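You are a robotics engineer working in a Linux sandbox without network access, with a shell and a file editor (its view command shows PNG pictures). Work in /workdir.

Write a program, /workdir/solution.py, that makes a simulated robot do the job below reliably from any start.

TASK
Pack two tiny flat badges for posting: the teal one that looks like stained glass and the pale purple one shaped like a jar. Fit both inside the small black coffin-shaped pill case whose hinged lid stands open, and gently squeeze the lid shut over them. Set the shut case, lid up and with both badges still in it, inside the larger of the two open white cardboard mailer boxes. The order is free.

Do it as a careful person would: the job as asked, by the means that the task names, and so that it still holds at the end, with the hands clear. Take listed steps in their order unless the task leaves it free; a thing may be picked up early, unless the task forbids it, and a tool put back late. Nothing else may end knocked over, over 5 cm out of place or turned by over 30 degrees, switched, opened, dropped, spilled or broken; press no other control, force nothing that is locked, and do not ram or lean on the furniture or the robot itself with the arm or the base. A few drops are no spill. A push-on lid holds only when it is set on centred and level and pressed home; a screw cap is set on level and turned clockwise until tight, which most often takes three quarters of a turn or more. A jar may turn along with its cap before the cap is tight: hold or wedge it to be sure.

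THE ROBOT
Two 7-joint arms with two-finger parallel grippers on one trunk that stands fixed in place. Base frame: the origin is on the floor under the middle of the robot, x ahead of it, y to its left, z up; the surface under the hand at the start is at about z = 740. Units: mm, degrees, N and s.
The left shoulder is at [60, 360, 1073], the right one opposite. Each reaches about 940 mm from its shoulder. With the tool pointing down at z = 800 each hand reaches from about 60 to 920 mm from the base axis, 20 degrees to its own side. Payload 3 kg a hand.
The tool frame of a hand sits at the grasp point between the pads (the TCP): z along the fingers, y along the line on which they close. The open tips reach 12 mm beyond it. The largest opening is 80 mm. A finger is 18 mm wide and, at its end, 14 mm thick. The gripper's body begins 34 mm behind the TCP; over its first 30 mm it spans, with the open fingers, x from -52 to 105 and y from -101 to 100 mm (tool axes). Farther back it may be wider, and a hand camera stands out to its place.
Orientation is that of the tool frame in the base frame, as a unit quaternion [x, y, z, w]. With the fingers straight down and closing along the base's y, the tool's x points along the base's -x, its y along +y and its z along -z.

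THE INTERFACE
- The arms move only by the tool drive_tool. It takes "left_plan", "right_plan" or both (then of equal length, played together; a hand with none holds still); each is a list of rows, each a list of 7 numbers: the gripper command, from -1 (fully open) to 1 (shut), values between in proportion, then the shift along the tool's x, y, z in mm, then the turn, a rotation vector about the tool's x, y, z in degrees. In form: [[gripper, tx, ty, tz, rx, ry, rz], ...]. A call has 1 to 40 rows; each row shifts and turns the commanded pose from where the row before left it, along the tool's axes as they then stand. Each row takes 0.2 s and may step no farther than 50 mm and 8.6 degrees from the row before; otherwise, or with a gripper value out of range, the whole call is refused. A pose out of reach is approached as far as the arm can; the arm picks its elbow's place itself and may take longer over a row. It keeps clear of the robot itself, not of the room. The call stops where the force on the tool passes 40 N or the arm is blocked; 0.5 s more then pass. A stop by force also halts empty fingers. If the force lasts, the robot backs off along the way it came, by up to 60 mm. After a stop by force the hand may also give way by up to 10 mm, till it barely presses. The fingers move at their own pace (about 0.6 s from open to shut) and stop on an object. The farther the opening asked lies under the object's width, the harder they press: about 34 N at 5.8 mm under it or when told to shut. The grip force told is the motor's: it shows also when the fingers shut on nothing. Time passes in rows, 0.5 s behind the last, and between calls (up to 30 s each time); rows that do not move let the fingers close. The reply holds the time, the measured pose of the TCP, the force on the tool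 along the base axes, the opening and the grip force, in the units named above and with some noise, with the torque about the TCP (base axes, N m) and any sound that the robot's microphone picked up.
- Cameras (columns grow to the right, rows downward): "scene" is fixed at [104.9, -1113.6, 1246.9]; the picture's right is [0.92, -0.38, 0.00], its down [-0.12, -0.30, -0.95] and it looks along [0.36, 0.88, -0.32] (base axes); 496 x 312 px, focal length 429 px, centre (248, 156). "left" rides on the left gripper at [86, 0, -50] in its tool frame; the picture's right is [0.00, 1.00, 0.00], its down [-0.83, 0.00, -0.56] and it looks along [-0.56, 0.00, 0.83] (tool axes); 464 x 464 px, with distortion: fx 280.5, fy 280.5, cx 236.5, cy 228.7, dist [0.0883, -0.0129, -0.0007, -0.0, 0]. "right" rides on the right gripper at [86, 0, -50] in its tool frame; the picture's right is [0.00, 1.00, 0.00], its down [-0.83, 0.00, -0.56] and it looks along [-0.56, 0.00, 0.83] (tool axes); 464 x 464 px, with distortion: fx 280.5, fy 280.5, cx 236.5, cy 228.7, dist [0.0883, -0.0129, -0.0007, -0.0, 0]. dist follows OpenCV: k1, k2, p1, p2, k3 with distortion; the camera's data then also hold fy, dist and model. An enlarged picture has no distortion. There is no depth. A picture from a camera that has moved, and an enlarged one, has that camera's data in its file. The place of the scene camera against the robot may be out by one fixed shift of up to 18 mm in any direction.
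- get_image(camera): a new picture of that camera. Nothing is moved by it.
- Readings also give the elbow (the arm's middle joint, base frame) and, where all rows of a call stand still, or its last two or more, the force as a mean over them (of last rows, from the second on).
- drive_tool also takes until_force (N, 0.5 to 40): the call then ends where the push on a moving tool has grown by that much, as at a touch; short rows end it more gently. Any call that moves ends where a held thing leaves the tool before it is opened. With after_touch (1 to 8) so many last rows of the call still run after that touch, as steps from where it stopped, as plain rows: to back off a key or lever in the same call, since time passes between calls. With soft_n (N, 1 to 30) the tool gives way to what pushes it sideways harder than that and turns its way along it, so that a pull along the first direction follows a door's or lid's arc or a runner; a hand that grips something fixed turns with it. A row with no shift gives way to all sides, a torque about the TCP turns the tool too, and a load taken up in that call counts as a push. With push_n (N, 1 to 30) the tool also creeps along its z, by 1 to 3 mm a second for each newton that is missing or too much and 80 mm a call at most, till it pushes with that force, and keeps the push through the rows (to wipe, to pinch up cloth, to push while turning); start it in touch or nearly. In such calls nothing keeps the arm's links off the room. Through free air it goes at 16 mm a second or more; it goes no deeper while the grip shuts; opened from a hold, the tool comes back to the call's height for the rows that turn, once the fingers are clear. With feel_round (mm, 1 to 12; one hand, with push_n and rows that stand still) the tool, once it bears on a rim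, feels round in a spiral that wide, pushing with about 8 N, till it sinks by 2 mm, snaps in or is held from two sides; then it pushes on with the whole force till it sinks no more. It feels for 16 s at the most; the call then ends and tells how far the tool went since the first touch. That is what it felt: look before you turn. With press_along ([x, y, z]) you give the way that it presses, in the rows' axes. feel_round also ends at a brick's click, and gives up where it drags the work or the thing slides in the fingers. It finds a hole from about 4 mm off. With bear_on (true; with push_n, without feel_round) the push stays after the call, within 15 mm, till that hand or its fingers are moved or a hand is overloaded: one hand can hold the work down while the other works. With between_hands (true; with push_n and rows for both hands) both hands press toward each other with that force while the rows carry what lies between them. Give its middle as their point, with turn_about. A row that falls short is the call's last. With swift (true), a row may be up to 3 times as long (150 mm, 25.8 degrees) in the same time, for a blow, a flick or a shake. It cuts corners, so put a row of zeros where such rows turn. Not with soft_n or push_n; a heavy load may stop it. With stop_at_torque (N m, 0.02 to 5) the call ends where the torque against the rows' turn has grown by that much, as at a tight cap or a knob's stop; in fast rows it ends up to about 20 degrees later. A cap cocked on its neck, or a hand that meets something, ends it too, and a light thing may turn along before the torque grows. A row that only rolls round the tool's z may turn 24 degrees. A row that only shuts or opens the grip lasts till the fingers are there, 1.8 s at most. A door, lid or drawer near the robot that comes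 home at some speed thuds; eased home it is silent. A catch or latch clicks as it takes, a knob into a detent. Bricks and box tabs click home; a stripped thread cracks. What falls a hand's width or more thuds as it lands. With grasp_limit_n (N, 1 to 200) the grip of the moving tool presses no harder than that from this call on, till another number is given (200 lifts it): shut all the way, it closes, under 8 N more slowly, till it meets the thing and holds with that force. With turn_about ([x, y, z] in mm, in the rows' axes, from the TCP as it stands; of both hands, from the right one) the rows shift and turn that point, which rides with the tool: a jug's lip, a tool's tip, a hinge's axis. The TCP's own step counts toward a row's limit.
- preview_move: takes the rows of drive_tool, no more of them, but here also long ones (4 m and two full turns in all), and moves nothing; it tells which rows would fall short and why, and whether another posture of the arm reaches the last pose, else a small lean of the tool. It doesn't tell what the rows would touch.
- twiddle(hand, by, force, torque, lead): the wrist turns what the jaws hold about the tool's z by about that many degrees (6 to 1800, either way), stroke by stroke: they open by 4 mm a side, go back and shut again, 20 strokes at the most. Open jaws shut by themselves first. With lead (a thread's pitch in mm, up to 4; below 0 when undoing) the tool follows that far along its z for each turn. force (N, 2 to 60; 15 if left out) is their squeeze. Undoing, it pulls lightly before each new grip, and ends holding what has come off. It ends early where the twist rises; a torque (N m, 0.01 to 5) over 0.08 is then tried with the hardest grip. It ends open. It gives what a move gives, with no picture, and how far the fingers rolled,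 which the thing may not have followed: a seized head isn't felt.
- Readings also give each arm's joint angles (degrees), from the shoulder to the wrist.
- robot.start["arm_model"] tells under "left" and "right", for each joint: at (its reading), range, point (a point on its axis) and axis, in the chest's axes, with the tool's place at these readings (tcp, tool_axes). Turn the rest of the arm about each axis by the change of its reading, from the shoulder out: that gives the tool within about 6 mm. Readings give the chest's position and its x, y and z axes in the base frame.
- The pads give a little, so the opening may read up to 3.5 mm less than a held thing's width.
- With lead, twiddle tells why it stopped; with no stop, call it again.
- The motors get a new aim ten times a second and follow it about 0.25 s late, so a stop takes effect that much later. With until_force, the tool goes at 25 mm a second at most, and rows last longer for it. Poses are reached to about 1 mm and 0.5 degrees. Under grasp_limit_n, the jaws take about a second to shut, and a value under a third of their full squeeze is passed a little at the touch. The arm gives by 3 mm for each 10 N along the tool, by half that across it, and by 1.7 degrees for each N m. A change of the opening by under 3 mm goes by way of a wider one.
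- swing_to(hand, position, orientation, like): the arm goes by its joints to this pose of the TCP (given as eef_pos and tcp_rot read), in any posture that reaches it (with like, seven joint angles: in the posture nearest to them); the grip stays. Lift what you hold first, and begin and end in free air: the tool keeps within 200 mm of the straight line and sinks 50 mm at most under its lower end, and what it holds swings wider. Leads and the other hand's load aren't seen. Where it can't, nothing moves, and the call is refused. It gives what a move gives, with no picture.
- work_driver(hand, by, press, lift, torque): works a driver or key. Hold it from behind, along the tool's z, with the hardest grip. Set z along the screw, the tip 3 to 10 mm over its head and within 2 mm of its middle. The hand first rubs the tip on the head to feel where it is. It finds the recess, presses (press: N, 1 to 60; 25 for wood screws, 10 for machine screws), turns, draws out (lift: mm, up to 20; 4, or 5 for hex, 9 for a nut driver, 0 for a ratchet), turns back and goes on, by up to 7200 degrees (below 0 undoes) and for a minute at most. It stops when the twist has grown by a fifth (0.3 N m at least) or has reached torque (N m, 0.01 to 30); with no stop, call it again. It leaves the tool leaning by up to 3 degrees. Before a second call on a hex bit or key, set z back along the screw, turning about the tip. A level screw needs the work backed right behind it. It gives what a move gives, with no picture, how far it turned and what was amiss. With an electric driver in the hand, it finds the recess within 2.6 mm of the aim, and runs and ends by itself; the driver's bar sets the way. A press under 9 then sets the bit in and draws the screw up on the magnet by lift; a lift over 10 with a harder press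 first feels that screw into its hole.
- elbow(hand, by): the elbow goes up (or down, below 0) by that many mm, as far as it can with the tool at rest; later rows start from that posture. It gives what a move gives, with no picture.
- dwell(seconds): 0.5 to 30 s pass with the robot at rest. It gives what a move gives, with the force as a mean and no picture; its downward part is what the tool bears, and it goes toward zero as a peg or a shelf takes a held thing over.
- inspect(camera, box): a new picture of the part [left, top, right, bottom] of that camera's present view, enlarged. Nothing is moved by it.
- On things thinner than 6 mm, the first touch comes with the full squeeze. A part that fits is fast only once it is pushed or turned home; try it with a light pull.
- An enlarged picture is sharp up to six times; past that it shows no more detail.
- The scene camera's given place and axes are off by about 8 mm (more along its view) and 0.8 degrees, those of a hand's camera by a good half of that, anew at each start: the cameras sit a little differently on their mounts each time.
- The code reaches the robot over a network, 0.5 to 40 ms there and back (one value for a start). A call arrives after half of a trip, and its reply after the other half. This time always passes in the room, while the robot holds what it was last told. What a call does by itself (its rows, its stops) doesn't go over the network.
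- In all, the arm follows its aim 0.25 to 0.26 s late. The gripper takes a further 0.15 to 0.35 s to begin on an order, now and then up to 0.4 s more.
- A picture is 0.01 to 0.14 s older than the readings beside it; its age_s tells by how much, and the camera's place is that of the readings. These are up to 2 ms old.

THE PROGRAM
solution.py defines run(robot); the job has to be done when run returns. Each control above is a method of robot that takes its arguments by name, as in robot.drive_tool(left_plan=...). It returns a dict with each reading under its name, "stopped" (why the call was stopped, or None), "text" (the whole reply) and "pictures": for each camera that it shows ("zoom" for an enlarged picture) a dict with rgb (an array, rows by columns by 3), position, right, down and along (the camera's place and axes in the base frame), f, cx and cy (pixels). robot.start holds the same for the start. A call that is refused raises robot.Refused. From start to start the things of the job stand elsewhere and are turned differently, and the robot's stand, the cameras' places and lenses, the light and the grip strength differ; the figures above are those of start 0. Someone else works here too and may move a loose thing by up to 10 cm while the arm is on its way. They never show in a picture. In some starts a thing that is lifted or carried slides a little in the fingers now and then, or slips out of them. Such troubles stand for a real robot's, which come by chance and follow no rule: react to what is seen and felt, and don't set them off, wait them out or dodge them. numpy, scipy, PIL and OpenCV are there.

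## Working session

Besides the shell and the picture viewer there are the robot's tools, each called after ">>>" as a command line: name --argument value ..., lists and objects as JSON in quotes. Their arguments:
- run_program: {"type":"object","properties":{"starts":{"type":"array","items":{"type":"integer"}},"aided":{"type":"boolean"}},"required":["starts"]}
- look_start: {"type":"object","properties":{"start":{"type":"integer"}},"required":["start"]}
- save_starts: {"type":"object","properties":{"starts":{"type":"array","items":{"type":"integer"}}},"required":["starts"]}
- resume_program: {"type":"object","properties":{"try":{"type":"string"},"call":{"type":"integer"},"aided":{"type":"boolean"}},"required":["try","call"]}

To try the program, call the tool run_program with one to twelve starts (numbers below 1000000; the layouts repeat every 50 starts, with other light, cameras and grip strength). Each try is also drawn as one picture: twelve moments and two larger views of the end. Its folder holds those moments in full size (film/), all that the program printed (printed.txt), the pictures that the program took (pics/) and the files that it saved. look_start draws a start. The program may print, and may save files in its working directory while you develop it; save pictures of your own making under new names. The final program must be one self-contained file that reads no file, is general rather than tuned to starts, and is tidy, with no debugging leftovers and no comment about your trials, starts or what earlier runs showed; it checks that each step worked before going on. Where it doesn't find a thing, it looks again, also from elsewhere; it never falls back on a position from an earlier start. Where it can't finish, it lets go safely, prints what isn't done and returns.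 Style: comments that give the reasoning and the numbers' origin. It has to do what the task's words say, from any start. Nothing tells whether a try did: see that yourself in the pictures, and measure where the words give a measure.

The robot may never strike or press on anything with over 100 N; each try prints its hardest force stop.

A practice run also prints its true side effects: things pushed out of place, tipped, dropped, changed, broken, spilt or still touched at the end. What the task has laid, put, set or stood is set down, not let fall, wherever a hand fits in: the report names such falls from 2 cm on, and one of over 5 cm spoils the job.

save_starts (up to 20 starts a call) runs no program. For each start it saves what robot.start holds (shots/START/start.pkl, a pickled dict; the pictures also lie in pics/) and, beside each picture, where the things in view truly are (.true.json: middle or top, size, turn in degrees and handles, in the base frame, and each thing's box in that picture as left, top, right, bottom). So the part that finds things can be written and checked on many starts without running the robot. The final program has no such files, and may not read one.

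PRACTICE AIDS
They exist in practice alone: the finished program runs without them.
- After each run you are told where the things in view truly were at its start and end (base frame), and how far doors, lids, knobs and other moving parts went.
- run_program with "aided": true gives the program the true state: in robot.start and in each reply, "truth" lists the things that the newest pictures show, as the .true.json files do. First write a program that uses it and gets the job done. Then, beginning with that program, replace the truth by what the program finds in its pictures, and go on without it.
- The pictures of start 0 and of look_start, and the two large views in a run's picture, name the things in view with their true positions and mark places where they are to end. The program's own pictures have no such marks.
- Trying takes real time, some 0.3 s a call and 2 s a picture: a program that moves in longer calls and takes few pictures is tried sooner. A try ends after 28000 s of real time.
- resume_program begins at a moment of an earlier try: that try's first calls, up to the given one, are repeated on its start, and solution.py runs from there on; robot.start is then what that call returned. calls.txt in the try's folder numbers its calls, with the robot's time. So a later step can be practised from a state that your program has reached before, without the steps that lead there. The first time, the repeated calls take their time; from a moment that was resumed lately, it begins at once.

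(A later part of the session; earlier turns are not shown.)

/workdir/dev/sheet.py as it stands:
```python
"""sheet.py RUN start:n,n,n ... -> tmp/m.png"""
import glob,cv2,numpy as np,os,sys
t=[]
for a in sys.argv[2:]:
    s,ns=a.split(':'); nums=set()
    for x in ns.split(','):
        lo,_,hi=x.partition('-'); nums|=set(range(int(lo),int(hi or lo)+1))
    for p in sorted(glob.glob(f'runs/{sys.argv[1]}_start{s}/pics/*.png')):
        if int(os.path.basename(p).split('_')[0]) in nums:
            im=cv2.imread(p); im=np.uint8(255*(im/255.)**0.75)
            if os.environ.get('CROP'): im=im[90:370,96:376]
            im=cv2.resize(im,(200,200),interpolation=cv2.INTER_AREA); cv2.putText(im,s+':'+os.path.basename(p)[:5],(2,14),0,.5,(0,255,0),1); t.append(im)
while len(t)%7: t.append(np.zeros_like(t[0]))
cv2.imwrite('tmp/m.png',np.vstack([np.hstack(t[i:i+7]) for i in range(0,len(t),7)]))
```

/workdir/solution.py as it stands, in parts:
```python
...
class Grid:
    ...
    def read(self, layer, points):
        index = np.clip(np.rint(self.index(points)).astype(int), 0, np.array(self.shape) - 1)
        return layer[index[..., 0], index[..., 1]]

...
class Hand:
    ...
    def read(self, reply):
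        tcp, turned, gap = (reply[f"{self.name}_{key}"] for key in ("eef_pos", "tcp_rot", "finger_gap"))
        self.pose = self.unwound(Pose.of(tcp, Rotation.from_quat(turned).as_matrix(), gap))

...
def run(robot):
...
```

View /workdir/tmp/ver.png

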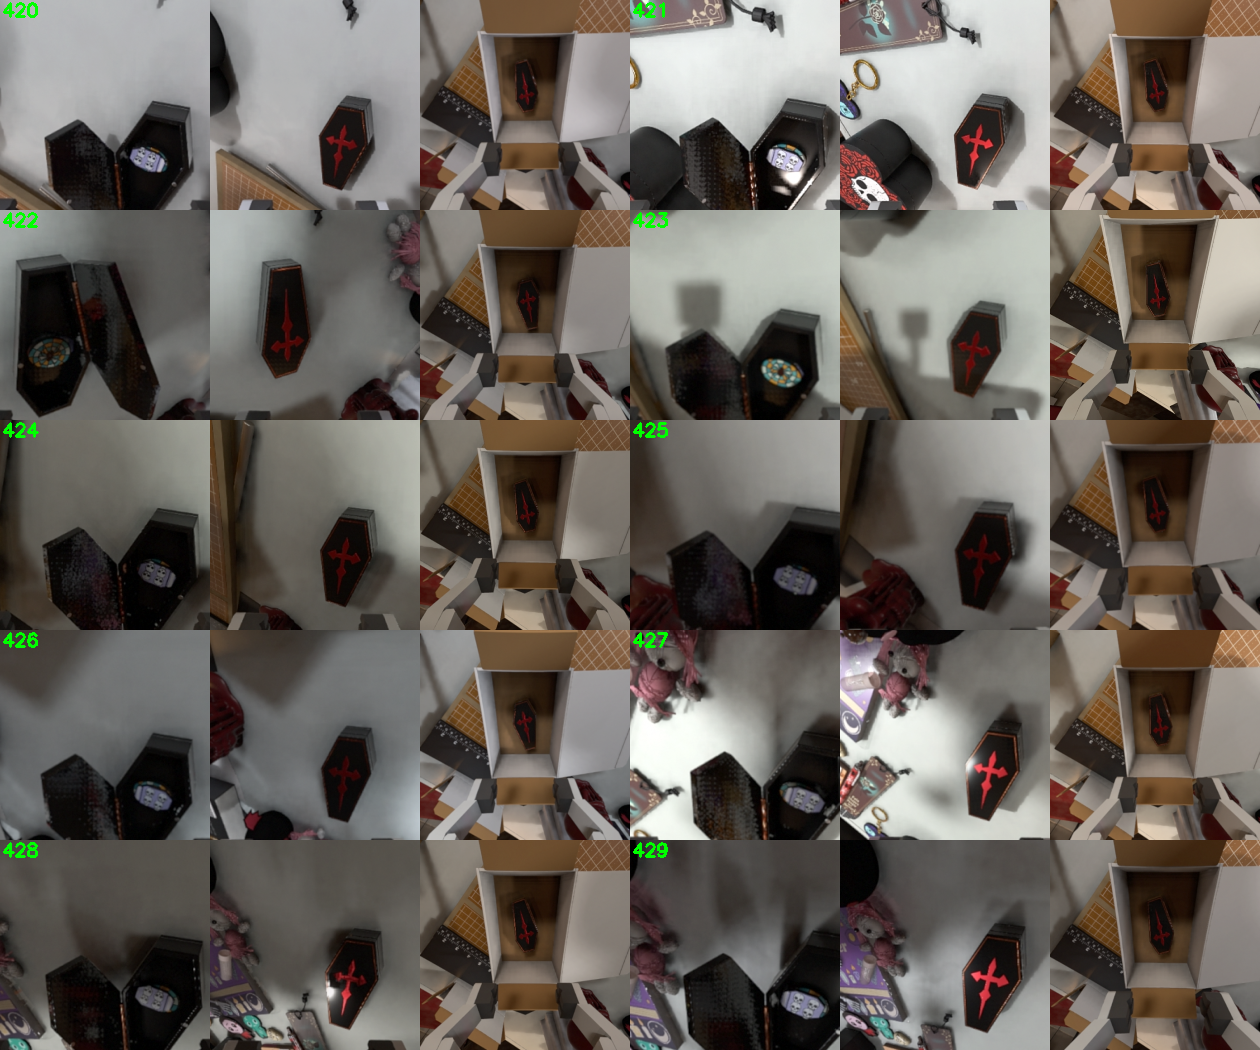

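```bash
cd /workdir && python3 - <<'EOF'
import glob,os,subprocess
args=[]
for s in (420,423,425):
    n=[int(os.path.basename(p)[:3]) for p in sorted(glob.glob(f'runs/046_start{s}/pics/*.png'))]
    args.append(f'{s}:'+','.join(map(str,[n[-11],n[-9]])))
subprocess.run(['python3','dev/sheet.py','046',*args],env={**os.environ,'CROP':'1'})
EOF
python3 -c "
import ast;t=ast.parse(open('/workdir/solution.py').read())
print(sorted({n.func.id for n in ast.walk(t) if isinstance(n,ast.Call) and isinstance(n.func,ast.Name) and n.func.id in('open','exec','eval','print')}))"; grep -c "truth\|_log\|pickle\|imread\|np.load" solution.py
```

```text
['print']
0
```

View /workdir/tmp/m.png

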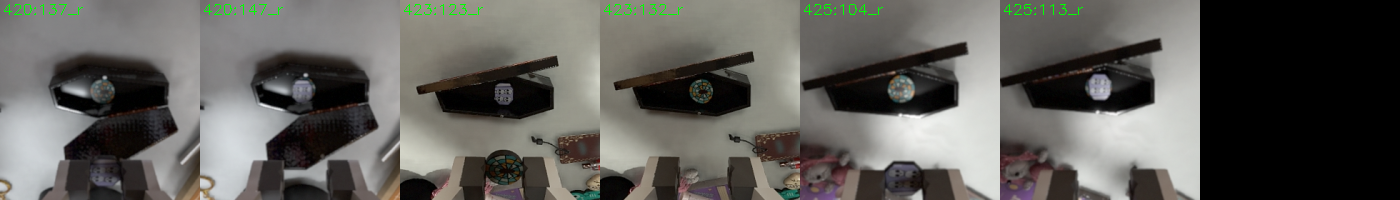

